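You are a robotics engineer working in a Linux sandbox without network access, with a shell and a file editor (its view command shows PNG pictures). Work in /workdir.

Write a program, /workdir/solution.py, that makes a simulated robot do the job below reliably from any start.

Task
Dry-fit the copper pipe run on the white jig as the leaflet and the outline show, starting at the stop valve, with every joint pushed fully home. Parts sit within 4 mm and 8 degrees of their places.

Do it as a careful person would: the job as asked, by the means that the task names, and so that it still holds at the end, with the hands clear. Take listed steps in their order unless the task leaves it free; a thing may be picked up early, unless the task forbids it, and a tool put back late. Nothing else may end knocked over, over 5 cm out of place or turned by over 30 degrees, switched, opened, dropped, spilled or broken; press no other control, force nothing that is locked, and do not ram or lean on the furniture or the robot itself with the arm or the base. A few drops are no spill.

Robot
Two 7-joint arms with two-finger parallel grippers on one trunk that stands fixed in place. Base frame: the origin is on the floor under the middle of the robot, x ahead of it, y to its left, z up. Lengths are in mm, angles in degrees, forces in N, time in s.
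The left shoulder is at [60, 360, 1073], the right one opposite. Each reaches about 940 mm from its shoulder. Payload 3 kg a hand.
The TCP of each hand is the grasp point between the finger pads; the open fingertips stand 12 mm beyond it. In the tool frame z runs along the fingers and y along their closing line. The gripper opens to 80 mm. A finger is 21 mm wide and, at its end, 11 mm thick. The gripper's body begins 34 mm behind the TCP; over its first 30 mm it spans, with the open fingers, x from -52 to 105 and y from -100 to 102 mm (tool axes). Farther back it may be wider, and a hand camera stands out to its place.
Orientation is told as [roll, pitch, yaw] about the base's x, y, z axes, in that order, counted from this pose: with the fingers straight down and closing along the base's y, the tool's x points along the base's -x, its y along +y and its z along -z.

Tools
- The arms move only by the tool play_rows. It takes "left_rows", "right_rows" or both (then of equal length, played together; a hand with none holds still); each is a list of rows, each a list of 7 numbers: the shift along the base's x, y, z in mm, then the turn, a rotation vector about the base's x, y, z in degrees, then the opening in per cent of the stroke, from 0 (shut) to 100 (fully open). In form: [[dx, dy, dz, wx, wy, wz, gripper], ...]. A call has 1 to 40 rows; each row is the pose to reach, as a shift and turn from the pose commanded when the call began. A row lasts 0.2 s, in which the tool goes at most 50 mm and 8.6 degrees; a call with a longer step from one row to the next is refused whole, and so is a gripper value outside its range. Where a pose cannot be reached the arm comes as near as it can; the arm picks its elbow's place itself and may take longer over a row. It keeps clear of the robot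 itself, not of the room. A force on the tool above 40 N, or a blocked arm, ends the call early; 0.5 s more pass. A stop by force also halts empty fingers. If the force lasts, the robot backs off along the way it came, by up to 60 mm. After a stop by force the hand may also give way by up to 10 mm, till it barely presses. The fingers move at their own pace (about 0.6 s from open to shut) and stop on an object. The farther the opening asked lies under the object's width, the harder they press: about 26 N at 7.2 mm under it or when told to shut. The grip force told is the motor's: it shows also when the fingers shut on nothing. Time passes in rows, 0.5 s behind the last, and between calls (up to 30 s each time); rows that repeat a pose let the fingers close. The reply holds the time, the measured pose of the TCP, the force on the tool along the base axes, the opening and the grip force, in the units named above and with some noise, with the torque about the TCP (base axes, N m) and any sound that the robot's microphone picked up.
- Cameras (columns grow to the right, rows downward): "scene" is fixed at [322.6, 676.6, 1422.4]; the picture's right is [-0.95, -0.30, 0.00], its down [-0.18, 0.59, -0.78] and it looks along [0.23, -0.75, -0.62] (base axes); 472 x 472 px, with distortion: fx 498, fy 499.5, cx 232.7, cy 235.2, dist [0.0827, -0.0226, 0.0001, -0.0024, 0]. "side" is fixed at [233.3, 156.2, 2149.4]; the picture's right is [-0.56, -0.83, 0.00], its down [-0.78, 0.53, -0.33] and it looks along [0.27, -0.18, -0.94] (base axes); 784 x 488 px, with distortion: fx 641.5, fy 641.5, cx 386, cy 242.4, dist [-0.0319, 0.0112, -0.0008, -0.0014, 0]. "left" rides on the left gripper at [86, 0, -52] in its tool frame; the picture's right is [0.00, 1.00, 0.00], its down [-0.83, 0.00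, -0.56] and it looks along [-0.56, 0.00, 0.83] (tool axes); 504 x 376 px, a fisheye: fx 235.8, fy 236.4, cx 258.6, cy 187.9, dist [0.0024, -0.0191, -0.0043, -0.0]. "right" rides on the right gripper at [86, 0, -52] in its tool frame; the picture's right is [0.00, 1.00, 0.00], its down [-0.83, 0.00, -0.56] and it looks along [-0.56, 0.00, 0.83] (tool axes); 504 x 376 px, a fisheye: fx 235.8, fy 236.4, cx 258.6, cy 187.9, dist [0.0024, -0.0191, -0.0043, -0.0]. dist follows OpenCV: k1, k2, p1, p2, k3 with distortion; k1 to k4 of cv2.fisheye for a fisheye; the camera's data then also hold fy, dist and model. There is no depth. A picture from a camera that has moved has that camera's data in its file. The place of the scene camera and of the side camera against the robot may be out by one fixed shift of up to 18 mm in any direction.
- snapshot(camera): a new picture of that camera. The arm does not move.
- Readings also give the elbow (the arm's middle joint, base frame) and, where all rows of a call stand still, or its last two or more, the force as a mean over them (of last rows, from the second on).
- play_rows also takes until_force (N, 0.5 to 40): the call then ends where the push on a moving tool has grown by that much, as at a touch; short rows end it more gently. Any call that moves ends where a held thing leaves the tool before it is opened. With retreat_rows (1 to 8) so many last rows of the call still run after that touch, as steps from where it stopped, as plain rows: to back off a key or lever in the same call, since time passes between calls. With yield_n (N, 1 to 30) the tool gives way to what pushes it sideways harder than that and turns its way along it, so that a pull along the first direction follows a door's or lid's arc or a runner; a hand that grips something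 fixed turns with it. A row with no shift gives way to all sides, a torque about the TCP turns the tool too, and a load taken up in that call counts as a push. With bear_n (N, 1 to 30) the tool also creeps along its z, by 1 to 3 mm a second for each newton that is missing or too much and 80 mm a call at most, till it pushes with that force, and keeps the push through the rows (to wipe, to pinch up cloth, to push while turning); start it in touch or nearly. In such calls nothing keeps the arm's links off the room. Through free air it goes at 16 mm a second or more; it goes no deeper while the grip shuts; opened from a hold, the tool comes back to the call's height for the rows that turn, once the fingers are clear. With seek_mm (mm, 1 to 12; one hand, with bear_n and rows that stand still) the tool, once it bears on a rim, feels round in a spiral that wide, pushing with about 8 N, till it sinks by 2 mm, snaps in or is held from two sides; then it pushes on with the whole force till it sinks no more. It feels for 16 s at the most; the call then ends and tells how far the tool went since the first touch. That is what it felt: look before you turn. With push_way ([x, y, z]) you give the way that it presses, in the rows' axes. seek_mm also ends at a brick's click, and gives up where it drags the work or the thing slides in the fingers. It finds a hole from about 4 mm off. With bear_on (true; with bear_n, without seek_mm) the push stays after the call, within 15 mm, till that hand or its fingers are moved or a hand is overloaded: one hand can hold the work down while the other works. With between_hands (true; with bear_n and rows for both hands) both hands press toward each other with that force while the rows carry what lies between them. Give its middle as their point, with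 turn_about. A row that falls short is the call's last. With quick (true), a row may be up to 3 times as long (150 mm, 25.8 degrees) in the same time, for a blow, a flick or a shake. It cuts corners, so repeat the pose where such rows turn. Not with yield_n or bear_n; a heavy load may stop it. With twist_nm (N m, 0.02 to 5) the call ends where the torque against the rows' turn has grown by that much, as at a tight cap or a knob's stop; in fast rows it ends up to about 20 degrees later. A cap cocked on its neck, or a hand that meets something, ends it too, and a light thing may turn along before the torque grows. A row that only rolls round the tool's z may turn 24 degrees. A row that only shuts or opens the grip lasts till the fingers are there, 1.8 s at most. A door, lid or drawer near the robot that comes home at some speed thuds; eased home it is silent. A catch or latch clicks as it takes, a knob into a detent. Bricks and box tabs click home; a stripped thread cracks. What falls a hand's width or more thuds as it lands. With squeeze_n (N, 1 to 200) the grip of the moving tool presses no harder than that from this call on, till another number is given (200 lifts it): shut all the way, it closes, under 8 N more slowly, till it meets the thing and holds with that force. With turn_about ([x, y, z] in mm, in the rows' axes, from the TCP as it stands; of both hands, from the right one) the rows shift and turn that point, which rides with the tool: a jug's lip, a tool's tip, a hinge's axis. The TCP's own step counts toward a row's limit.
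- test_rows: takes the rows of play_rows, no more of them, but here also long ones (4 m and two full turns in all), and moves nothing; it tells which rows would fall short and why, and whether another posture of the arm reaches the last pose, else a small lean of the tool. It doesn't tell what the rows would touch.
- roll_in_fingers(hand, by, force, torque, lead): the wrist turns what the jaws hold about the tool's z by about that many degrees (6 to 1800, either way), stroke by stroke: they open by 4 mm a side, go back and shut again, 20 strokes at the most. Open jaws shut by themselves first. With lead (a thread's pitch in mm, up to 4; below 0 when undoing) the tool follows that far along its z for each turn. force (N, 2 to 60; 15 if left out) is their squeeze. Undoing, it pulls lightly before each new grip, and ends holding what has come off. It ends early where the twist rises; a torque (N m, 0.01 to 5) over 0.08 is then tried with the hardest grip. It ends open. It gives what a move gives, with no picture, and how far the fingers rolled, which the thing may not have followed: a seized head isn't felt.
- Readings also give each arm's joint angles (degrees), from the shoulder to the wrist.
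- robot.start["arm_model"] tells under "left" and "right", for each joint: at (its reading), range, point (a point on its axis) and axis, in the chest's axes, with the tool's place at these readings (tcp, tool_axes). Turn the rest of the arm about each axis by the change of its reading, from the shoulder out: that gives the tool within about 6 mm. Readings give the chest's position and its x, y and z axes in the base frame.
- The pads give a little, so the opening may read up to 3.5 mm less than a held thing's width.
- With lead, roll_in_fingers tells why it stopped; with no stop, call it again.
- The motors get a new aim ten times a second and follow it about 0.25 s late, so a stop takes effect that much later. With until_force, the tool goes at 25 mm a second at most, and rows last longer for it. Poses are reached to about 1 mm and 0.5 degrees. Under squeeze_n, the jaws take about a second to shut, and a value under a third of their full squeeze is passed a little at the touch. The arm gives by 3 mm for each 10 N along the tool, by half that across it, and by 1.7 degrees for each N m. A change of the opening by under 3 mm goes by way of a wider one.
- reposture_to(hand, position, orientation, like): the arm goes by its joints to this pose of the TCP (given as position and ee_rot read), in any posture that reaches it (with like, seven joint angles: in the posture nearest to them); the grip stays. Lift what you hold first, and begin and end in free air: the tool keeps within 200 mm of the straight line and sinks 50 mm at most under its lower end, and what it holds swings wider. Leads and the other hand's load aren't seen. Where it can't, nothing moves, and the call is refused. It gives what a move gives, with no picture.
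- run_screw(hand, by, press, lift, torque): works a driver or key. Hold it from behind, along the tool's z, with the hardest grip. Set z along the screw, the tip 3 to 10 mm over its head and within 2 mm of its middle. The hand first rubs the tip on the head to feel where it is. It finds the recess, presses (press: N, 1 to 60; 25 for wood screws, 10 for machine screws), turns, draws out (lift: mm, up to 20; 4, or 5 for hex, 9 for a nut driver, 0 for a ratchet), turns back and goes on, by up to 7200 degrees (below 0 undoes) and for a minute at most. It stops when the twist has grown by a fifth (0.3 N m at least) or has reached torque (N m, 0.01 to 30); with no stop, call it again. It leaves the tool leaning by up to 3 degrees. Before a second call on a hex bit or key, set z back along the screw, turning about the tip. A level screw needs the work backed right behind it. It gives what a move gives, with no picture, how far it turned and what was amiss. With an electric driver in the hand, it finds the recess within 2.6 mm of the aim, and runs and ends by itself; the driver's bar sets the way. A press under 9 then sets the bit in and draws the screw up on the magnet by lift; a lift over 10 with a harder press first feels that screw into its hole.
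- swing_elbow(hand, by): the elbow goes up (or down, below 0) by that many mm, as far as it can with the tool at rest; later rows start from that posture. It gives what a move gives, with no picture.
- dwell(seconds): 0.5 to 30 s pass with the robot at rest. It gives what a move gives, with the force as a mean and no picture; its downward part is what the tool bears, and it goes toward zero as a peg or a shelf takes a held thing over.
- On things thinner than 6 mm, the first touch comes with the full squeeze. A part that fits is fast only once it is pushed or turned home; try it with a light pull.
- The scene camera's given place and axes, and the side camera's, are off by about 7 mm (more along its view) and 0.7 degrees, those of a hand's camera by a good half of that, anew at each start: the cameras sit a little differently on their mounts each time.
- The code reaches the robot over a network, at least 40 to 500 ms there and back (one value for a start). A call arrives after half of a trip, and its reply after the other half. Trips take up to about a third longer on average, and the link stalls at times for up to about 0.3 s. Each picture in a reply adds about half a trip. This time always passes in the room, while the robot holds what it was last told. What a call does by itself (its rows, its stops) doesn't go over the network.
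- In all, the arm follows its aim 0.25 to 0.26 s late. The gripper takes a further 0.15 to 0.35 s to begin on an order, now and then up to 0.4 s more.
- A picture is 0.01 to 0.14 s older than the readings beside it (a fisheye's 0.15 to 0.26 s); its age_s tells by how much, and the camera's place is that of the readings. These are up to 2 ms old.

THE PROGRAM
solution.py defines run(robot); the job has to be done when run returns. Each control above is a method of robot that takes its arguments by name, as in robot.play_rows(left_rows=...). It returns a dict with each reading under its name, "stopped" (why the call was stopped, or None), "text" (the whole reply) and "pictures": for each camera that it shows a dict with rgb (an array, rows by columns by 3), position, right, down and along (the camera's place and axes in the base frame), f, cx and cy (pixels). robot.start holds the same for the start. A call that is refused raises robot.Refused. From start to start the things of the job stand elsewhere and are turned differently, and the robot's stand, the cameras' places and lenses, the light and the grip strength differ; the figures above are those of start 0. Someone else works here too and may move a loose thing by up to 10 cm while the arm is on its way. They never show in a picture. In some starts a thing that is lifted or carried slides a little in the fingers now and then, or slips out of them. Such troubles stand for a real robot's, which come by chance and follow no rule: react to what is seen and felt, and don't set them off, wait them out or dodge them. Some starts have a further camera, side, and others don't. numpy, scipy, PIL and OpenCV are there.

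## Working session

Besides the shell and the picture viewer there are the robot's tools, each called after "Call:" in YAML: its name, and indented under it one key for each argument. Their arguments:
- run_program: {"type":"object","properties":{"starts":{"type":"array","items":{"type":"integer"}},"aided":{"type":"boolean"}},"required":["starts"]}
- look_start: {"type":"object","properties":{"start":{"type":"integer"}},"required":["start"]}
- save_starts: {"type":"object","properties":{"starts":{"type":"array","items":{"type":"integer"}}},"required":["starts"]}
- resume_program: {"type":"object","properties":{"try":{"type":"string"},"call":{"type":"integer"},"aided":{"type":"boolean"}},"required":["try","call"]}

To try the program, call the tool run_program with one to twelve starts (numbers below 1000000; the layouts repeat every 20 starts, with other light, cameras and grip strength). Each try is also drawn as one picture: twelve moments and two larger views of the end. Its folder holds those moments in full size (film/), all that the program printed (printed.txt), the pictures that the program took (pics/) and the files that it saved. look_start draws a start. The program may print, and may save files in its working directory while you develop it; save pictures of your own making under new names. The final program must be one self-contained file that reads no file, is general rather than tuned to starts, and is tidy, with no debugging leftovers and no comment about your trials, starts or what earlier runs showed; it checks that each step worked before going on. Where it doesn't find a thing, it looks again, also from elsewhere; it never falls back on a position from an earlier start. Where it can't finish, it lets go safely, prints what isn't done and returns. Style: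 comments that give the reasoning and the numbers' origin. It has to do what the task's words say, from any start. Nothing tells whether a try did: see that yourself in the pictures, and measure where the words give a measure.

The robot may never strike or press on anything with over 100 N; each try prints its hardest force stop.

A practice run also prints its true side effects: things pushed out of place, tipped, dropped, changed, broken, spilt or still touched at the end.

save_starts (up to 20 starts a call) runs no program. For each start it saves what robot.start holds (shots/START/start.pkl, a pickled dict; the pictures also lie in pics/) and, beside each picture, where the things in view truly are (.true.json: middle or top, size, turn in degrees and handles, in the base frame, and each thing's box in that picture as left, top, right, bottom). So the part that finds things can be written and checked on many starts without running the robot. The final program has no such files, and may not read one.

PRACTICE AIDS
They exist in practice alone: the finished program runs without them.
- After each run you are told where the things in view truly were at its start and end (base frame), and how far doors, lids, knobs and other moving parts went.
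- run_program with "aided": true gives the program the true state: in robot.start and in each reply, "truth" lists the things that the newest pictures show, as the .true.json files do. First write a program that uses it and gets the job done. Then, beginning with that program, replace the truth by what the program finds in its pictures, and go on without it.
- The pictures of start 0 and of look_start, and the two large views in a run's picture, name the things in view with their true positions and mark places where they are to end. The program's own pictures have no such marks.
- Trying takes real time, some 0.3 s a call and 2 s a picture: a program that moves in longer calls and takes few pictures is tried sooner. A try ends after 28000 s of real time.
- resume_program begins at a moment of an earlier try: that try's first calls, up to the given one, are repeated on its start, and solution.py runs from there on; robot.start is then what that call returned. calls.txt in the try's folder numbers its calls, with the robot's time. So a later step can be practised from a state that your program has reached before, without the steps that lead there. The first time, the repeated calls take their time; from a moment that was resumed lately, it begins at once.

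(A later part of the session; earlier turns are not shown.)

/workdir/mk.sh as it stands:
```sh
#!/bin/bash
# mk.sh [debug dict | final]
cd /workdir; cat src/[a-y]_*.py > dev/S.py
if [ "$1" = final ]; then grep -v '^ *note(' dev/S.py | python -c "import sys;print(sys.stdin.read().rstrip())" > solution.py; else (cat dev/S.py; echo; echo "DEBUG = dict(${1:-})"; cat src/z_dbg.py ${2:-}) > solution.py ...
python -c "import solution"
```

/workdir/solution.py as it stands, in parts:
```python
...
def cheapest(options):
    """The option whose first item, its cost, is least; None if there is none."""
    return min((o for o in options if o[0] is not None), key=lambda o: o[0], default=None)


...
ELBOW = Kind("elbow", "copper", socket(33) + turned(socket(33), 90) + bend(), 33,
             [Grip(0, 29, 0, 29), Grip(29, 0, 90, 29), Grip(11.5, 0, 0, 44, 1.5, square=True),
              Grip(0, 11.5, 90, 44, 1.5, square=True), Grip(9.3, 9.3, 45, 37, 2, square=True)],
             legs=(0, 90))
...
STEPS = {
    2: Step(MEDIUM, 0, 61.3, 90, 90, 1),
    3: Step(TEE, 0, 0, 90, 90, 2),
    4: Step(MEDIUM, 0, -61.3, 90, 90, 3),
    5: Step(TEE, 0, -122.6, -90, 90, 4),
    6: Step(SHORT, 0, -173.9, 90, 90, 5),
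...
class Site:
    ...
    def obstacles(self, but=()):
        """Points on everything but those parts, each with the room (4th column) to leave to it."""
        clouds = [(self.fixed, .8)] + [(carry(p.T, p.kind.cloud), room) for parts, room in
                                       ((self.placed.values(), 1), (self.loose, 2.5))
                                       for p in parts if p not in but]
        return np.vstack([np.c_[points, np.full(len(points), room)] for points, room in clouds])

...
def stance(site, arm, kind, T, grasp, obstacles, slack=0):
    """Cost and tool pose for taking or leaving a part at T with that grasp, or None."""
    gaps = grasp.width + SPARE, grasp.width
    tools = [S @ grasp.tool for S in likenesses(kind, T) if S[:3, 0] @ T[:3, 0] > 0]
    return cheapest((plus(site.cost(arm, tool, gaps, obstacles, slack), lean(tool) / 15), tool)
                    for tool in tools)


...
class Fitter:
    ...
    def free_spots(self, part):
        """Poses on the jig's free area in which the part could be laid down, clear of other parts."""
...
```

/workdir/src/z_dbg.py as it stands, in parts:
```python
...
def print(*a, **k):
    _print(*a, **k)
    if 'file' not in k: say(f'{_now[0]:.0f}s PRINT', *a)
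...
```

View /tmp/m.png

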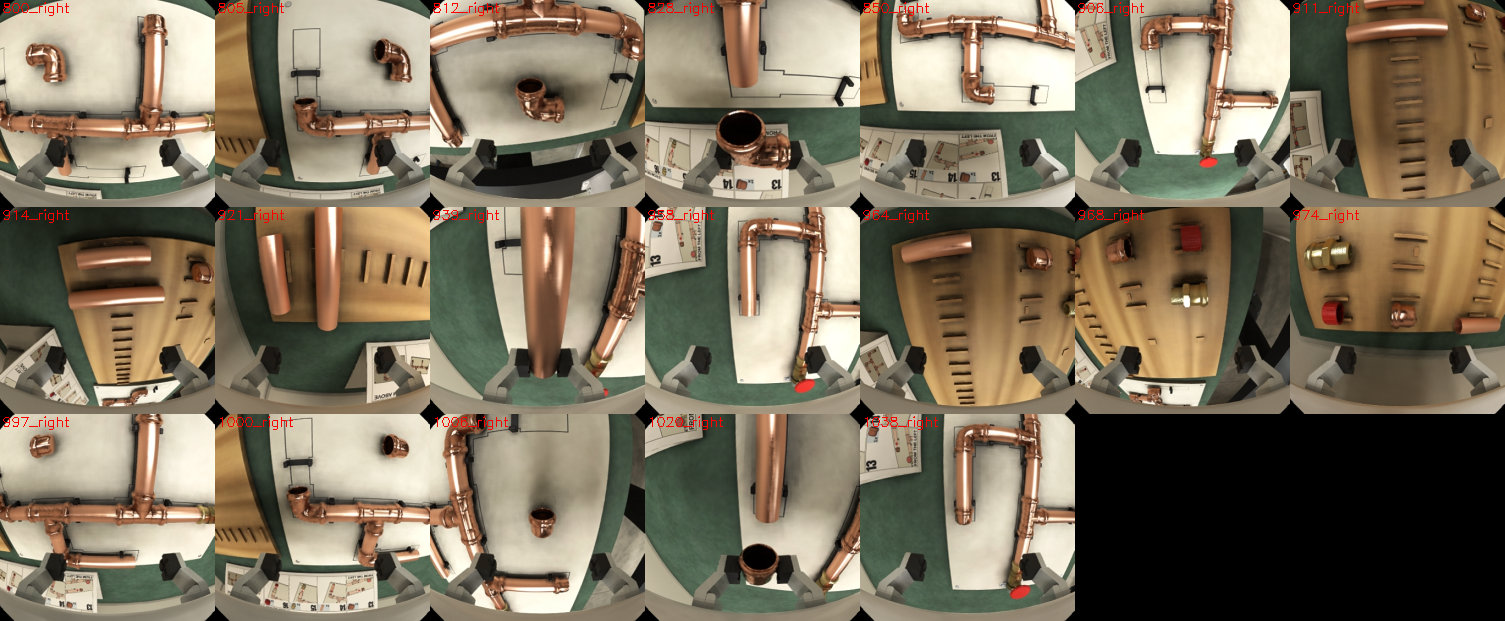

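View /workdir/runs/054_start223/film.png

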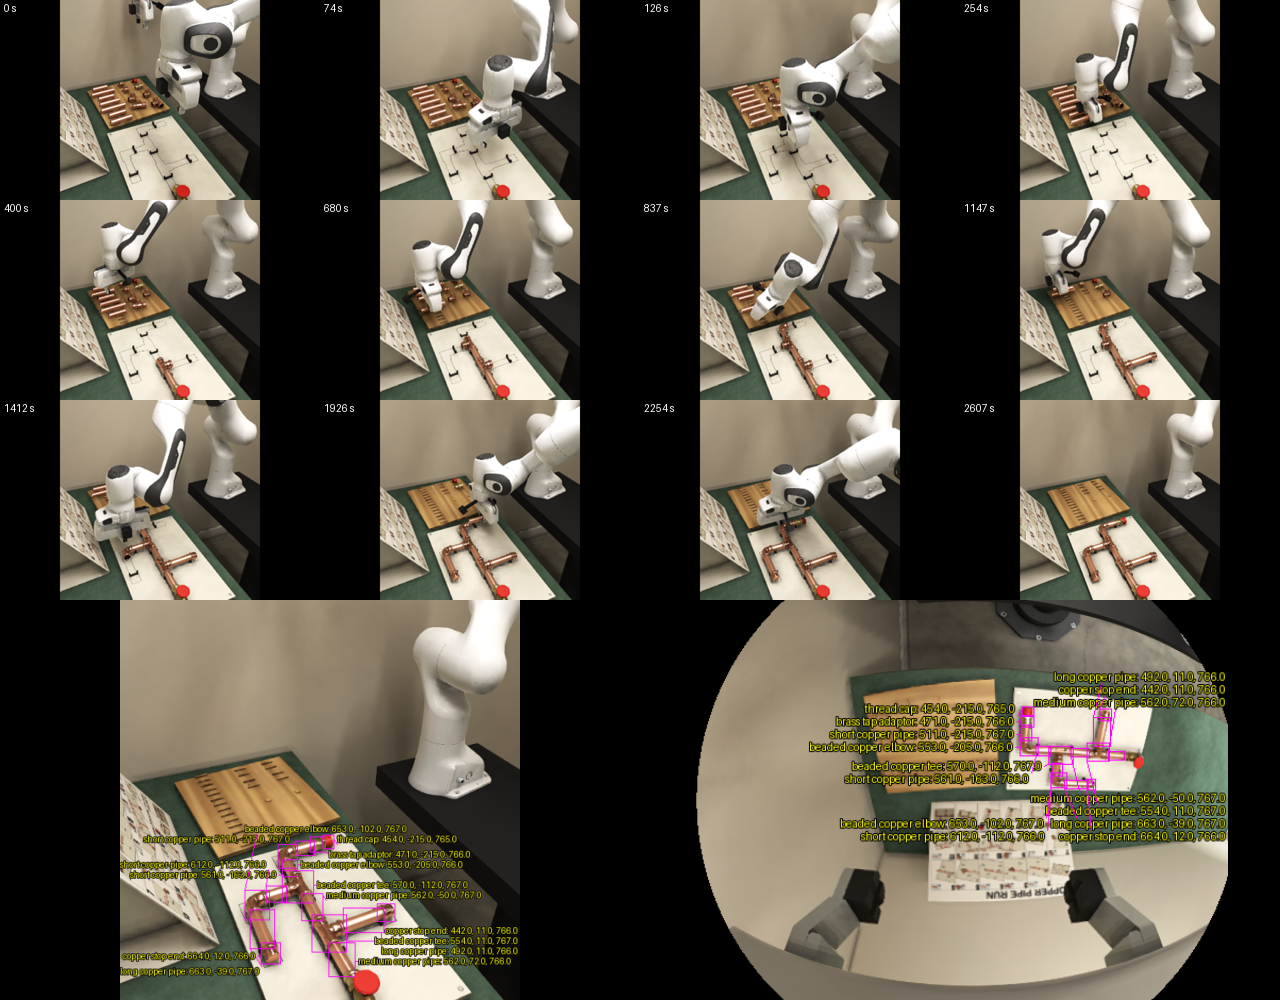

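```bash
cd /workdir && for d in runs/052_* runs/053_* runs/054_*; do echo $d $(stat -c %y $d/solution.py | cut -c12-19) $(ls -tr $d/pics/* | head -1 | xargs stat -c %y | cut -c12-19) $(ls -t $d/pics/* | head -1 | xargs stat -c %y | cut -c12-19) $(stat -c %y $d/film.png | cut -c12-19); done; stat -c %y solution.py; nproc; uptime; ps aux --sort=-%cpu | head -5 | cut -c1-150
```

```text
runs/052_start201 06:31:37 00:00:00 00:00:00 00:00:00
runs/052_start207 06:31:37 00:00:00 00:00:00 00:00:00
runs/052_start210 06:31:52 00:00:00 00:00:00 00:00:00
runs/052_start216 06:31:37 00:00:00 00:00:00 00:00:00
runs/052_start219 06:31:35 00:00:00 00:00:00 00:00:00
runs/053_start200 07:08:16 00:00:00 00:00:00 00:00:00
runs/053_start203 07:08:15 00:00:00 00:00:00 00:00:00
runs/053_start205 07:08:16 00:00:00 00:00:00 00:00:00
runs/053_start208 07:08:15 00:00:00 00:00:00 00:00:00
runs/053_start213 07:08:35 00:00:00 00:00:00 00:00:00
runs/054_start223 07:59:48 00:00:00 00:00:00 00:00:00
runs/054_start233 07:59:47 00:00:00 00:00:00 00:00:00
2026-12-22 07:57:30.846888125 +0000
2
 08:27:53 up 15:52,  0 users,  load average: 0.01, 0.08, 0.17
USER       PID %CPU %MEM    VSZ   RSS TTY      STAT START   TIME COMMAND
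root         1  0.3  0.3  69520 14824 ?        S<Ll Dec21   3:47 /process_api --firecracker-init --addr 0.0.0.0:2024 --max-ws-buffer-size 32768 --bloc
root      8479  0.2  0.0      0     0 ?        I    06:25   0:19 [kdamond.0]
root      6362  0.0  0.0      0     0 ?        I    03:25   0:03 [kworker/1:2-cgroup_pidlist_destroy]
```

```bash
cd /workdir && cat src/z_dbg.py | cut -c1-220
```

```text
# ===== development hooks
import pickle, time, traceback, sys
LOG = []; _me = [None]; _truth = [[]]
def _fmt(T): return np.r_[T[:3, 3], Rotation.from_matrix(T[:3, :3]).as_euler('xyz', degrees=True)].round(1).tolist()
def _fmt_tool(T): return _fmt(T @ DOWNWARD)
def _s(a):
    if isinstance(a, np.ndarray): return str(_fmt(a) if a.shape == (4, 4) else a.round(1).tolist()).replace(',', '')
    return f'{a:.2f}' if isinstance(a, (float, np.floating)) else str(a)
def _true_of(kind, point):
    key = kind.name.split()[0] if kind.is_pipe else kind.name.split()[-1]
    c = [t for t in _truth[0] if key in t['name'].split() and 'centre' in t]
    return min(c, key=lambda t: norm(np.array(t['centre']) - point), default=None)
_out = open('trace.txt', 'w')
def say(*a): print(*map(_s, a), file=_out, flush=True)
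def note(*a):
    extra = []; me = _me[0]
    if a[0] == 'hold':
        T = me.arm.tool @ inv(me.grasp); t = _true_of(me.held.kind, carry(T, me.held.kind.middle)); extra = ['#', len(LOG) - 4]
        if t: extra += ['true', (np.array(t['centre']) - carry(T, me.held.kind.middle)) @ me.arm.tool[:3, :3], t['tilt']]
    if a[0] == 'seen':
        k = STEPS[a[1]].kind; m = carry(me.site.drawn(a[1]), k.middle); t = _true_of(k, m); extra = ['#', len(LOG) - 3]
        if t: extra += ['true', np.array(t['centre']) - m, t['yaw'] % 90]
    say('  ', *a, *extra)
_print = print
def print(*a, **k):
    _print(*a, **k)
    if 'file' not in k: say(f'{_now[0]:.0f}s PRINT', *a)
_now = [0, 0]; _last = ['']
_read = Arm.read
def _r(self, reply):
    _read(self, reply); _now[0] = reply['time']; _last[0] = reply['text']
    ex = [k for k in reply if 'lean' in k or 'sound' in k or 'heard' in k]
    if ex: say('   !!', reply['time'], {k: reply[k] for k in ex})
    if DEBUG.get('calls'): say('      .', reply['time'], self.side[0], _fmt_tool(self.tool), self.width, reply[self.side + '_force'], (self.stopped or '')[:70], self.joints.round().astype(int).tolist(), np.round(reply[se
Arm.read = _r
_vinit = View.__init__
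VIEWS = []
def _vi(self, *a, **k):
    _vinit(self, *a, **k); self.id = len(VIEWS); VIEWS.append((a, k))
View.__init__ = _vi
_fit = fit
def fit(kind, start, views, others, pivot, spread, reach=6):
    T, q = _fit(kind, start, views, others, pivot, spread, reach)
    f = sys._getframe(1)
    while f.f_code.co_name.startswith('<'): f = f.f_back
    who = f.f_code.co_name
    if who not in ('take_stock', 'rate'):
        LOG.append(dict(who=who, kind=kind.name, start=start, views=[v.id for v in views], others=[np.float32(o) for o in others], pivot=pivot, spread=spread, reach=reach, T=T, q=q, t=_now[0]))
        if who in ('pick',): say('   pick #', len(LOG) - 1, q, inv(pivot) @ T @ inv(start) @ pivot)
    return T, q
def _wrap(name, after):
    f = getattr(Fitter, name)
    def g(self, *a, **k):
        t = time.process_time(); r = f(self, *a, **k); s = after(self, r, *a)
        say(f'{_now[0]:.0f}s {name} [{time.process_time() - t:.0f}]', *s)
        return r
    setattr(Fitter, name, g)
def _meas(s, r, p):
    t = _true_of(p.kind, p.middle())
    return (p.kind.name, p.T, LOG[-1]['q'], '#', len(LOG) - 1, *(['true', np.array(t['centre']) - p.middle(), t['yaw'], t['tilt']] if t else []))
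_wrap('survey_jig', lambda s, r, a: (s.site.jig, *[x for a in s.arms for x in (a.mount, a.white.round(2).tolist())]))
_wrap('survey_table', lambda s, r, a: (*[x for p, n, e in s.site.walls for x in (carry(inv(s.site.jig), p), n.round(2).tolist(), e - s.site.jig[1, 3])], inv(s.site.jig) @ s.site.boards[1][0], s.site.boards[1][2]))
_wrap('take_stock', lambda s, r, *a: [len(s.site.loose) + len(s.site.placed), 'v', len(VIEWS) - 1] + [f'{p.kind.name[:4]}({p.T[0,3]:.0f},{p.T[1,3]:.0f},{heading(p.T[:3,0]):.0f})' for p in s.site.loose])
_wrap('measure', _meas)
_wrap('plan', lambda s, r, p, n, sl=0: ['no plan'] if r is None else (n, r[0].side, r[1].tool @ DOWNWARD, 'at', r[2] @ DOWNWARD, *(['relay', r[3] @ DOWNWARD] if r[3] is not None else [])))
_wrap('take', lambda s, r, *a: [s.arm.width, s.grasp @ DOWNWARD])
_wrap('shove', lambda s, r, p: [r, s.focus])
_wrap('lift_out', lambda s, r, p: [p.T])
_wrap('insert', lambda s, r, n: [n])
_wrap('finish', lambda s, r: [])
_wrap('topple', lambda s, r, p: [p.T])
_adj = Fitter.press
def _adj2(self, *a):
    try:
        _adj(self, *a); out = []
        if not _truth[0]: return
        self.robot.snapshot(camera='scene')
        for n in self.site.placed:
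            k = STEPS[n].kind; m = carry(level(*(np.round((self.site.jig[:2, 3] - (12, 11)) / 50) * 50 + (12, 11)), 752) @ level(STEPS[n].x, STEPS[n].y, AXIS, STEPS[n].yaw), k.middle); t = _true_of(k, m)
            if t and n > 2 and not k.is_pipe: out.append(f"{n}:({t['centre'][0] - m[0]:.1f},{t['centre'][1] - m[1]:.1f})")
        say('       now', *out)
    except Trouble as e: say('   PRESS FAILED', *a, e); raise
Fitter.press = _adj2
_re = Arm.right_elbow
def _re2(self):
    j = self.joints; _re(self)
    if self.joints is not j and DEBUG.get('elbow'): say('   elbow', self.side[0], j.round().astype(int), self.joints.round().astype(int))
Arm.right_elbow = _re2
_cal = calibrate
def calibrate(jig, shots):
    r = _cal(jig, shots); say('cal', jig, [s[0] for s in shots]); LOG.append(dict(who='cal', jig=jig, shots=shots, r=r)); return r
class _Robot:
    def __init__(self, robot): self.__dict__['r'] = robot
    def __getattr__(self, k): return getattr(self.r, k)
    def snapshot(self, **k):
        r = self.r.snapshot(**k); t = r.get('truth') or []
        _truth[0] = t if isinstance(t, list) else [x for v in t.values() for x in v]
        return r
def run(robot):
    try:
        _me[0] = Fitter(_Robot(robot)); _me[0].run()
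    except Exception as e:
        print(repr(e), [(f.name, f.lineno) for f in traceback.extract_tb(e.__traceback__)][2:]); print(_last[0][:300])
    finally: pickle.dump((VIEWS, LOG), open('log.pkl', 'wb'))
```

```bash
cd /workdir && cat > dev/force11.py <<'E'

_plan0 = Fitter.plan
def _plan1(self, part, number):
    if number == 11 and part.relays:
        ELBOW.grips = ELBOW.grips[:1]
    r = _plan0(self, part, number)
    if number == 11 and not part.relays and r and r[3] is None:
        ob = self.site.obstacles(but=[part])
        r = (*r[:3], cheapest(filter(None, [stance(self.site, r[0], part.kind, T, r[1], ob) for T in self.free_spots(part)]))[1])
    return r
Fitter.plan = _plan1
_init0 = Fitter.__init__
def _init1(self, robot):
    _init0(self, robot); self.seated = set(STEPS) - {2, 3, 4, 5, 10, 11}
Fitter.__init__ = _init1
Fitter.finish = lambda self: None
E
./mk.sh "" dev/force11.py && tail -3 solution.py
```

```text
    _init0(self, robot); self.seated = set(STEPS) - {2, 3, 4, 5, 10, 11}
Fitter.__init__ = _init1
Fitter.finish = lambda self: None
```

Call:
run_program:
  starts: [203,13,5]
  aided: true

```text
start 203: the program ran to its end; ended at 1091 s after 596 calls; force stops 0; side effects: none; picture: runs/055_start203/film.png
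truly, at the start (base frame, mm): medium copper pipe middle [632.0, -449.0, 765.0], turned -85.0 degrees; beaded copper tee middle [511.0, -371.0, 769.0], turned 170.0 degrees; medium copper pipe middle [619.0, -300.0, 765.0], turned -85.0 degrees; beaded copper tee middle [429.0, -348.0, 769.0], turned -85.0 degrees; short copper pipe middle [645.0, -599.0, 765.0], turned -85.0 degrees; beaded copper elbow middle [520.0, -440.0, 769.0], turned -85.0 degrees; long copper pipe middle [641.0, -549.0, 765.0], turned -85.0 degrees; copper stop end middle [526.0, -525.0, 769.0], turned -85.0 degrees; short copper pipe middle [624.0, -350.0, 765.0], turned -85.0 degrees; beaded copper elbow middle [438.0, -447.0, 769.0], turned -85.0 degrees; long copper pipe middle [628.0, -399.0, 765.0], turned -85.0 degrees; copper stop end middle [532.0, -590.0, 769.0], turned -85.0 degrees; short copper pipe middle [637.0, -499.0, 765.0], turned -85.0 degrees; brass tap adaptor middle [453.0, -531.0, 768.0], turned -85.0 degrees; thread cap middle [452.0, -597.0, 767.0], turned -85.0 degrees; copper kit board middle [545.0, -457.0, 750.0], turned -85.0 degrees
truly, at the end (base frame, mm): medium copper pipe middle [562.0, -50.0, 767.0], turned -2.0 degrees; beaded copper tee middle [569.0, -112.0, 767.0], turned -92.0 degrees; medium copper pipe middle [563.0, 72.0, 766.0], turned 1.0 degrees; beaded copper tee middle [554.0, 11.0, 767.0], turned 90.0 degrees; short copper pipe middle [645.0, -599.0, 765.0], turned -85.0 degrees; beaded copper elbow middle [653.0, -102.0, 767.0], turned 93.0 degrees; long copper pipe middle [641.0, -549.0, 765.0], turned -85.0 degrees; copper stop end middle [526.0, -525.0, 769.0], turned -85.0 degrees; short copper pipe middle [611.0, -112.0,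 767.0], turned -90.0 degrees; beaded copper elbow middle [438.0, -447.0, 769.0], turned -85.0 degrees; long copper pipe middle [628.0, -399.0, 765.0], turned -85.0 degrees; copper stop end middle [532.0, -590.0, 769.0], turned -85.0 degrees; short copper pipe middle [637.0, -499.0, 765.0], turned -85.0 degrees; brass tap adaptor middle [453.0, -531.0, 768.0], turned -85.0 degrees; thread cap middle [452.0, -597.0, 767.0], turned -85.0 degrees
The run is fitted and checked.

start 13: the program ran to its end; ended at 1111 s after 667 calls; force stops 0; side effects: none; picture: runs/055_start13/film.png
truly, at the start (base frame, mm): medium copper pipe middle [628.0, -456.0, 765.0], turned -92.0 degrees; beaded copper tee middle [520.0, -335.0, 769.0], turned -92.0 degrees; medium copper pipe middle [632.0, -306.0, 765.0], turned -92.0 degrees; beaded copper tee middle [428.0, -351.0, 769.0], turned 24.0 degrees; short copper pipe middle [623.0, -606.0, 765.0], turned -92.0 degrees; beaded copper elbow middle [517.0, -434.0, 769.0], turned -92.0 degrees; long copper pipe middle [625.0, -556.0, 765.0], turned -92.0 degrees; copper stop end middle [513.0, -518.0, 769.0], turned -92.0 degrees; short copper pipe middle [631.0, -356.0, 765.0], turned -92.0 degrees; beaded copper elbow middle [429.0, -434.0, 770.0], turned 91.0 degrees; long copper pipe middle [629.0, -406.0, 765.0], turned -92.0 degrees; copper stop end middle [512.0, -584.0, 769.0], turned -92.0 degrees; short copper pipe middle [626.0, -506.0, 765.0], turned -92.0 degrees; brass tap adaptor middle [439.0, -516.0, 768.0], turned -92.0 degrees; thread cap middle [431.0, -582.0, 767.0], turned -92.0 degrees; copper kit board middle [540.0, -453.0, 750.0], turned -92.0 degrees
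truly, at the end (base frame, mm): medium copper pipe middle [562.0, -50.0, 767.0], turned -2.0 degrees; beaded copper tee middle [554.0, 11.0, 767.0], turned 90.0 degrees; medium copper pipe middle [562.0, 72.0, 766.0], turned 0.0 degrees; beaded copper tee middle [569.0, -113.0, 767.0], turned -92.0 degrees; short copper pipe middle [623.0, -606.0, 765.0], turned -92.0 degrees; beaded copper elbow middle [653.0, -102.0, 767.0], turned -177.0 degrees; long copper pipe middle [625.0, -556.0, 765.0], turned -92.0 degrees; copper stop end middle [513.0, -518.0, 769.0], turned -92.0 degrees; short copper pipe middle [611.0, -113.0, 767.0], turned 91.0 degrees; beaded copper elbow middle [430.0, -436.0, 770.0], turned 89.0 degrees; long copper pipe middle [629.0, -406.0, 765.0], turned -92.0 degrees; copper stop end middle [511.0, -584.0, 769.0], turned -92.0 degrees; short copper pipe middle [626.0, -506.0, 765.0], turned -92.0 degrees; brass tap adaptor middle [440.0, -516.0, 768.0], turned -92.0 degrees; thread cap middle [431.0, -582.0, 767.0], turned -92.0 degrees
Step 10: the right arm didn't get there: stopped in row 10 (right hand): the held thing left the tool; the commanded pose is now the measured one.
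Step 11: the right arm didn't get there: stopped in row 18 (right hand): the held thing left the tool; the commanded pose is now the measured one.
The run is fitted and checked.

start 5: the program ran to its end; ended at 1170 s after 585 calls; force stops 0; side effects: none; picture: runs/055_start5/film.png
truly, at the start (base frame, mm): medium copper pipe middle [653.0, -311.0, 765.0], turned -87.0 degrees; beaded copper tee middle [535.0, -200.0, 769.0], turned -87.0 degrees; medium copper pipe middle [644.0, -161.0, 765.0], turned -87.0 degrees; beaded copper tee middle [453.0, -205.0, 769.0], turned -87.0 degrees; short copper pipe middle [662.0, -461.0, 765.0], turned -87.0 degrees; beaded copper elbow middle [541.0, -299.0, 769.0], turned -87.0 degrees; long copper pipe middle [659.0, -411.0, 765.0], turned -87.0 degrees; copper stop end middle [545.0, -384.0, 769.0], turned -87.0 degrees; short copper pipe middle [647.0, -211.0, 765.0], turned -87.0 degrees; beaded copper elbow middle [458.0, -304.0, 769.0], turned -87.0 degrees; long copper pipe middle [650.0, -261.0, 765.0], turned -87.0 degrees; copper stop end middle [549.0, -450.0, 769.0], turned -87.0 degrees; short copper pipe middle [656.0, -361.0, 765.0], turned -87.0 degrees; brass tap adaptor middle [471.0, -388.0, 768.0], turned -87.0 degrees; thread cap middle [468.0, -454.0, 767.0], turned -87.0 degrees; pipe run leaflet middle [850.0, -43.0, 873.0], turned -87.0 degrees
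truly, at the end (base frame, mm): medium copper pipe middle [562.0, 100.0, 767.0], turned -2.0 degrees; beaded copper tee middle [569.0, 38.0, 767.0], turned -92.0 degrees; medium copper pipe middle [562.0, 222.0, 766.0], turned 0.0 degrees; beaded copper tee middle [554.0, 161.0, 767.0], turned 91.0 degrees; short copper pipe middle [662.0, -461.0, 765.0], turned -87.0 degrees; beaded copper elbow middle [541.0, -299.0, 769.0], turned -87.0 degrees; long copper pipe middle [659.0, -411.0, 765.0], turned -87.0 degrees; copper stop end middle [545.0, -384.0, 769.0], turned -87.0 degrees; short copper pipe middle [611.0, 38.0, 767.0], turned -90.0 degrees; beaded copper elbow middle [653.0, 47.0, 767.0], turned 92.0 degrees; long copper pipe middle [650.0, -261.0, 765.0], turned -87.0 degrees; copper stop end middle [549.0, -450.0, 769.0], turned -87.0 degrees; short copper pipe middle [656.0, -361.0, 765.0], turned -87.0 degrees; brass tap adaptor middle [471.0, -388.0, 768.0], turned -87.0 degrees; thread cap middle [468.0, -454.0, 767.0], turned -87.0 degrees
The run is fitted and checked.
```

```bash
cd /workdir && ./mk.sh final && cmp solution.py dev/final2.py && echo "solution.py == final2"; for s in 203 13 5; do echo "== $s"; awk '/insert \[[0-9]+\] 10/{p=1} p' runs/055_start$s/trace.txt | grep -v "take_stock\|pick #" | cut -c1-190 | tail -32; done
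```

```text
solution.py == final2
== 203
803s insert [1] 10
   seen 10 1.00 gap -1.27 [-2.4 0.9 0.0 -0.0 0.1 -0.4] # 114 true [-1.1 0.6 -0.1] 0.00
   measured 0.89 0.88
821s measure [1] elbow [510.1 -431.6 768.2 0.0 0.0 -84.8] 0.56 # 124 true [-0.1 0.0 0.8] -85.00 0
821s plan [3] 11 right [-0.0 29.0 3.4 0.0 -0.0 90.0] at [539.0 -429.0 771.6 0.0 -0.0 5.2] relay [442.8 -102.0 769.5 0.0 -0.0 180.0]
842s take [0] 28.80 [-0.0 29.0 3.4 0.0 -0.0 90.0]
   measured 0.79 0.79
885s measure [1] elbow [474.5 -103.8 760.1 16.7 -19.1 85.5] 0.57 # 132 true [0.7 -0.8 0.3] 85.00 24
885s plan [3] 11 left [0.7 29.9 4.9 8.0 10.0 90.0] at [447.1 -105.3 772.9 -11.2 -6.4 177.7]
947s take [0] 28.70 [0.7 29.9 4.9 8.0 10.0 90.0]
   hold 0.64 1.57 [-0.0 -0.1 -0.5 -4.2 0.9 -2.2] # 134 true [-0.2 0.2 -1.5] 3
   fair 0.49
   tight [-0.2 -0.4 0.0 -0.3 -0.1 -0.2]
     stop [13.3 -0.7 -0.2] [0.1 -0.2 -2.5]
   in [13.2 -0.7 -0.3]
993s insert [1] 11
   seen 11 0.83 gap 6.58 [5.7 -0.0 -0.0 0.0 -0.0 0.1] # 140 true [5.9 0.3 -0.1] 1.00
   pressed 11 180 0.64 -4.91 left [686.8 -100.8 771.0 -8.0 -10.0 0.0]
       now 3:(1.2,0.0) 5:(-2.2,-0.4) 11:(-2.4,0.3)
   seen 11 0.80 gap 0.37 [-1.5 0.2 -0.0 -0.0 0.0 2.7] # 144 true [-2.1 0.3 0.9] 3.00
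1090s PRINT The run is fitted and checked.
== 13
744s insert [1] 10
   seen 10 1.00 gap 0.28 [-0.1 0.3 0.0 0.0 0.0 -0.4] # 141 true [1.0 -0.4 0.4] 0.00
   measured 0.88 0.89
765s measure [2] elbow [508.2 -424.4 767.6 0.0 0.0 -91.9] 0.53 # 151 true [-0.2 -0.1 1.4] -92.00 0
765s plan [2] 11 right [11.5 0.0 3.4 0.0 -0.0 -90.0] at [507.9 -435.8 771.0 -0.0 0.0 178.1]
796s take [0] 42.60 [11.5 -0.0 3.4 0.0 -0.0 -90.0]
821s PRINT Step 11: the right arm didn't get there: stopped in row 18 (right hand): the held thing left the tool; the commanded pose is now the measured one.
   seen 10 1.00 gap 0.54 [-0.0 0.2 0.0 -0.0 0.1 -0.5] # 154 true [1.0 -0.4 0.4] 0.00
   measured 0.78 0.78
854s measure [1] elbow [371.1 -138.6 752.2 8.6 -5.5 176.3] 0.49 # 163 true [1.6 0.2 -0.5] -93.00 169
854s plan [2] 11 left [30.1 0.9 6.3 8.0 -10.0 180.0] at [341.8 -136.7 761.5 -0.6 -4.4 -2.2]
905s take [0] 28.90 [30.1 0.9 6.3 8.0 -10.0 180.0]
   measured 0.82 0.82
944s measure [1] elbow [467.5 -105.3 760.4 16.7 -17.6 -0.2] 0.53 # 171 true [-0.6 0.4 0.3] 94.00 156
944s plan [3] 11 left [0.7 29.0 5.0 -8.0 0.0 -90.0] at [464.4 -78.9 773.0 10.3 15.9 -85.1]
971s take [0] 28.80 [0.7 29.0 5.0 -8.0 -0.0 -90.0]
   hold 0.79 1.88 [-2.0 -0.0 0.2 0.7 2.8 -0.4] # 173 true [-1.1 -0.6 0.5] 178
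   fair 0.84
   tight [-0.6 -0.2 0.1 0.3 0.4 -0.1]
     stop [15.0 -0.7 0.3] [1.4 -1.5 -0.1]
   in [15.3 -0.7 0.4]
1015s insert [1] 11
   seen 11 0.82 gap 5.81 [5.7 -1.3 -0.0 -0.0 0.0 -1.4] # 179 true [6.0 -0.7 0.4] 0.00
   pressed 11 180 0.35 -5.45 left [686.8 -100.8 770.5 -8.0 -10.0 0.1]
       now 3:(1.2,0.0) 5:(-2.2,-1.4) 11:(-2.4,0.3)
   seen 11 0.79 gap -0.10 [-1.6 0.3 -0.1 -0.1 -0.0 3.4] # 183 true [-2.0 0.3 1.4] 3.00
1111s PRINT The run is fitted and checked.
== 5
815s insert [1] 10
   seen 10 1.00 gap -1.22 [-2.1 0.2 0.0 -0.0 0.1 -0.5] # 107 true [-2.4 -0.9 -0.3] 0.00
   measured 0.86 0.86
842s measure [1] elbow [449.1 -294.4 768.3 0.0 0.0 -86.3] 0.53 # 117 true [-0.9 -1.0 0.7] -87.00 0
842s plan [2] 11 left [11.5 0.0 3.4 0.0 -0.0 -90.0] at [449.8 -305.9 771.7 -0.0 0.0 -176.3]
902s take [0] 42.80 [11.5 0.0 3.4 0.0 -0.0 -90.0]
   measured 0.87 0.87
945s measure [1] elbow [470.4 47.6 763.0 7.1 -7.0 -2.9] 0.55 # 125 true [0.1 -0.3 0.8] -3.00 11
945s plan [3] 11 right [0.5 29.0 3.4 8.0 0.0 90.0] at [471.5 76.0 769.9 0.9 -7.0 88.0]
998s take [0] 29.00 [0.5 29.0 3.4 8.0 -0.0 90.0]
   hold 0.79 0.68 [0.8 0.1 -0.3 -0.7 1.5 -0.1] # 127 true [0.3 -0.0 -0.6] 1
   fair 0.77
   tight [0.2 -0.1 -0.2 -0.1 0.2 -0.1]
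     stop [13.9 0.3 -0.6] [-0.2 -0.3 0.4]
   in [13.9 0.3 -0.6]
1051s insert [1] 11
   seen 11 0.81 gap 6.20 [5.6 -0.8 -0.0 0.1 0.0 -1.5] # 133 true [5.6 -1.1 -0.3] 89.00
   pressed 11 180 3.29 -5.95 right [687.7 48.9 771.3 0.0 0.0 0.0]
       now 3:(1.2,0.0) 5:(-2.2,-0.4) 11:(-2.4,-0.7)
   seen 11 0.71 gap -0.30 [-2.2 0.4 -0.0 -0.0 0.0 2.1] # 137 true [-2.4 -1.1 0.7] 2.00
1169s PRINT The run is fitted and checked.
```

```bash
cd /workdir && python3 - <<'E'
import glob,os,collections,time
R=collections.defaultdict(list)
for d in sorted(glob.glob('runs/*_start*')):
    if os.path.exists(d+'/calls.txt') and os.path.exists(d+'/solution.py'):
        R[d[5:8]].append((os.path.getmtime(d+'/solution.py'),sum(1 for _ in open(d+'/calls.txt'))))
K=sorted(R)[-16:]
for k,n in zip(K,K[1:]+[None]):
    t=[x[0] for x in R[k]]
    print(k,len(t),'starts; spread of their beginnings',round((max(t)-min(t))/60),'min; next call after',n and round((min(x[0] for x in R[n])-min(t))/60),'min; calls',[x[1] for x in R[k]])
E
```

```text
040 4 starts; spread of their beginnings 0 min; next call after 43 min; calls [1675, 1894, 1836, 1874]
041 8 starts; spread of their beginnings 1 min; next call after 54 min; calls [1522, 1765, 2084, 1857, 1443, 1449, 1587, 1732]
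042 8 starts; spread of their beginnings 0 min; next call after 40 min; calls [1644, 1574, 1553, 1565, 1818, 380, 1492, 1586]
043 1 starts; spread of their beginnings 0 min; next call after 8 min; calls [383]
044 1 starts; spread of their beginnings 0 min; next call after 8 min; calls [367]
045 1 starts; spread of their beginnings 0 min; next call after 16 min; calls [370]
046 6 starts; spread of their beginnings 0 min; next call after 50 min; calls [1600, 1528, 1816, 1497, 1534, 1428]
047 1 starts; spread of their beginnings 0 min; next call after 19 min; calls [477]
048 1 starts; spread of their beginnings 0 min; next call after 7 min; calls [320]
049 1 starts; spread of their beginnings 0 min; next call after 7 min; calls [312]
050 1 starts; spread of their beginnings 0 min; next call after 4 min; calls [202]
051 1 starts; spread of their beginnings 0 min; next call after 18 min; calls [992]
052 5 starts; spread of their beginnings 0 min; next call after 37 min; calls [1572, 1486, 1529, 1686, 1907]
053 5 starts; spread of their beginnings 0 min; next call after 52 min; calls [1739, 2272, 1562, 2049, 1409]
054 2 starts; spread of their beginnings 0 min; next call after 29 min; calls [1529, 1572]
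055 3 starts; spread of their beginnings 0 min; next call after None min; calls [667, 596, 585]
```

```bash
cd /workdir && cmp solution.py runs/054_start223/solution.py && echo "identical to the file tried on 223 and 233"; grep -nE "note\(|DEBUG|pickle|truth|open\(" solution.py; python -c "import solution; print(solution.run)"; for d in runs/05[234]_*; do echo $d drops $(grep -c "left the tool\|left the fingers" $d/printed.txt) slides $(grep -c "has slid" $d/printed.txt) elsewhere $(grep -c "where it was" $d/printed.txt) "|" $(tail -1 $d/printed.txt); done
```

```text
identical to the file tried on 223 and 233
<function run at 0x7fad7932d940>
runs/052_start201 drops 0 slides 1 elsewhere 2 | The run is fitted and checked.
runs/052_start207 drops 0 slides 1 elsewhere 1 | The run is fitted and checked.
runs/052_start210 drops 0 slides 0 elsewhere 0 | The run is fitted and checked.
runs/052_start216 drops 0 slides 1 elsewhere 1 | The run is fitted and checked.
runs/052_start219 drops 2 slides 3 elsewhere 0 | The run is fitted and checked.
runs/053_start200 drops 0 slides 0 elsewhere 1 | The run is fitted and checked.
runs/053_start203 drops 0 slides 0 elsewhere 1 | The run is fitted and checked.
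runs/053_start205 drops 0 slides 0 elsewhere 1 | The run is fitted and checked.
runs/053_start208 drops 3 slides 2 elsewhere 0 | The run is fitted and checked.
runs/053_start213 drops 0 slides 0 elsewhere 0 | The run is fitted and checked.
runs/054_start223 drops 2 slides 1 elsewhere 0 | The run is fitted and checked.
runs/054_start233 drops 3 slides 0 elsewhere 1 | The run is fitted and checked.
```

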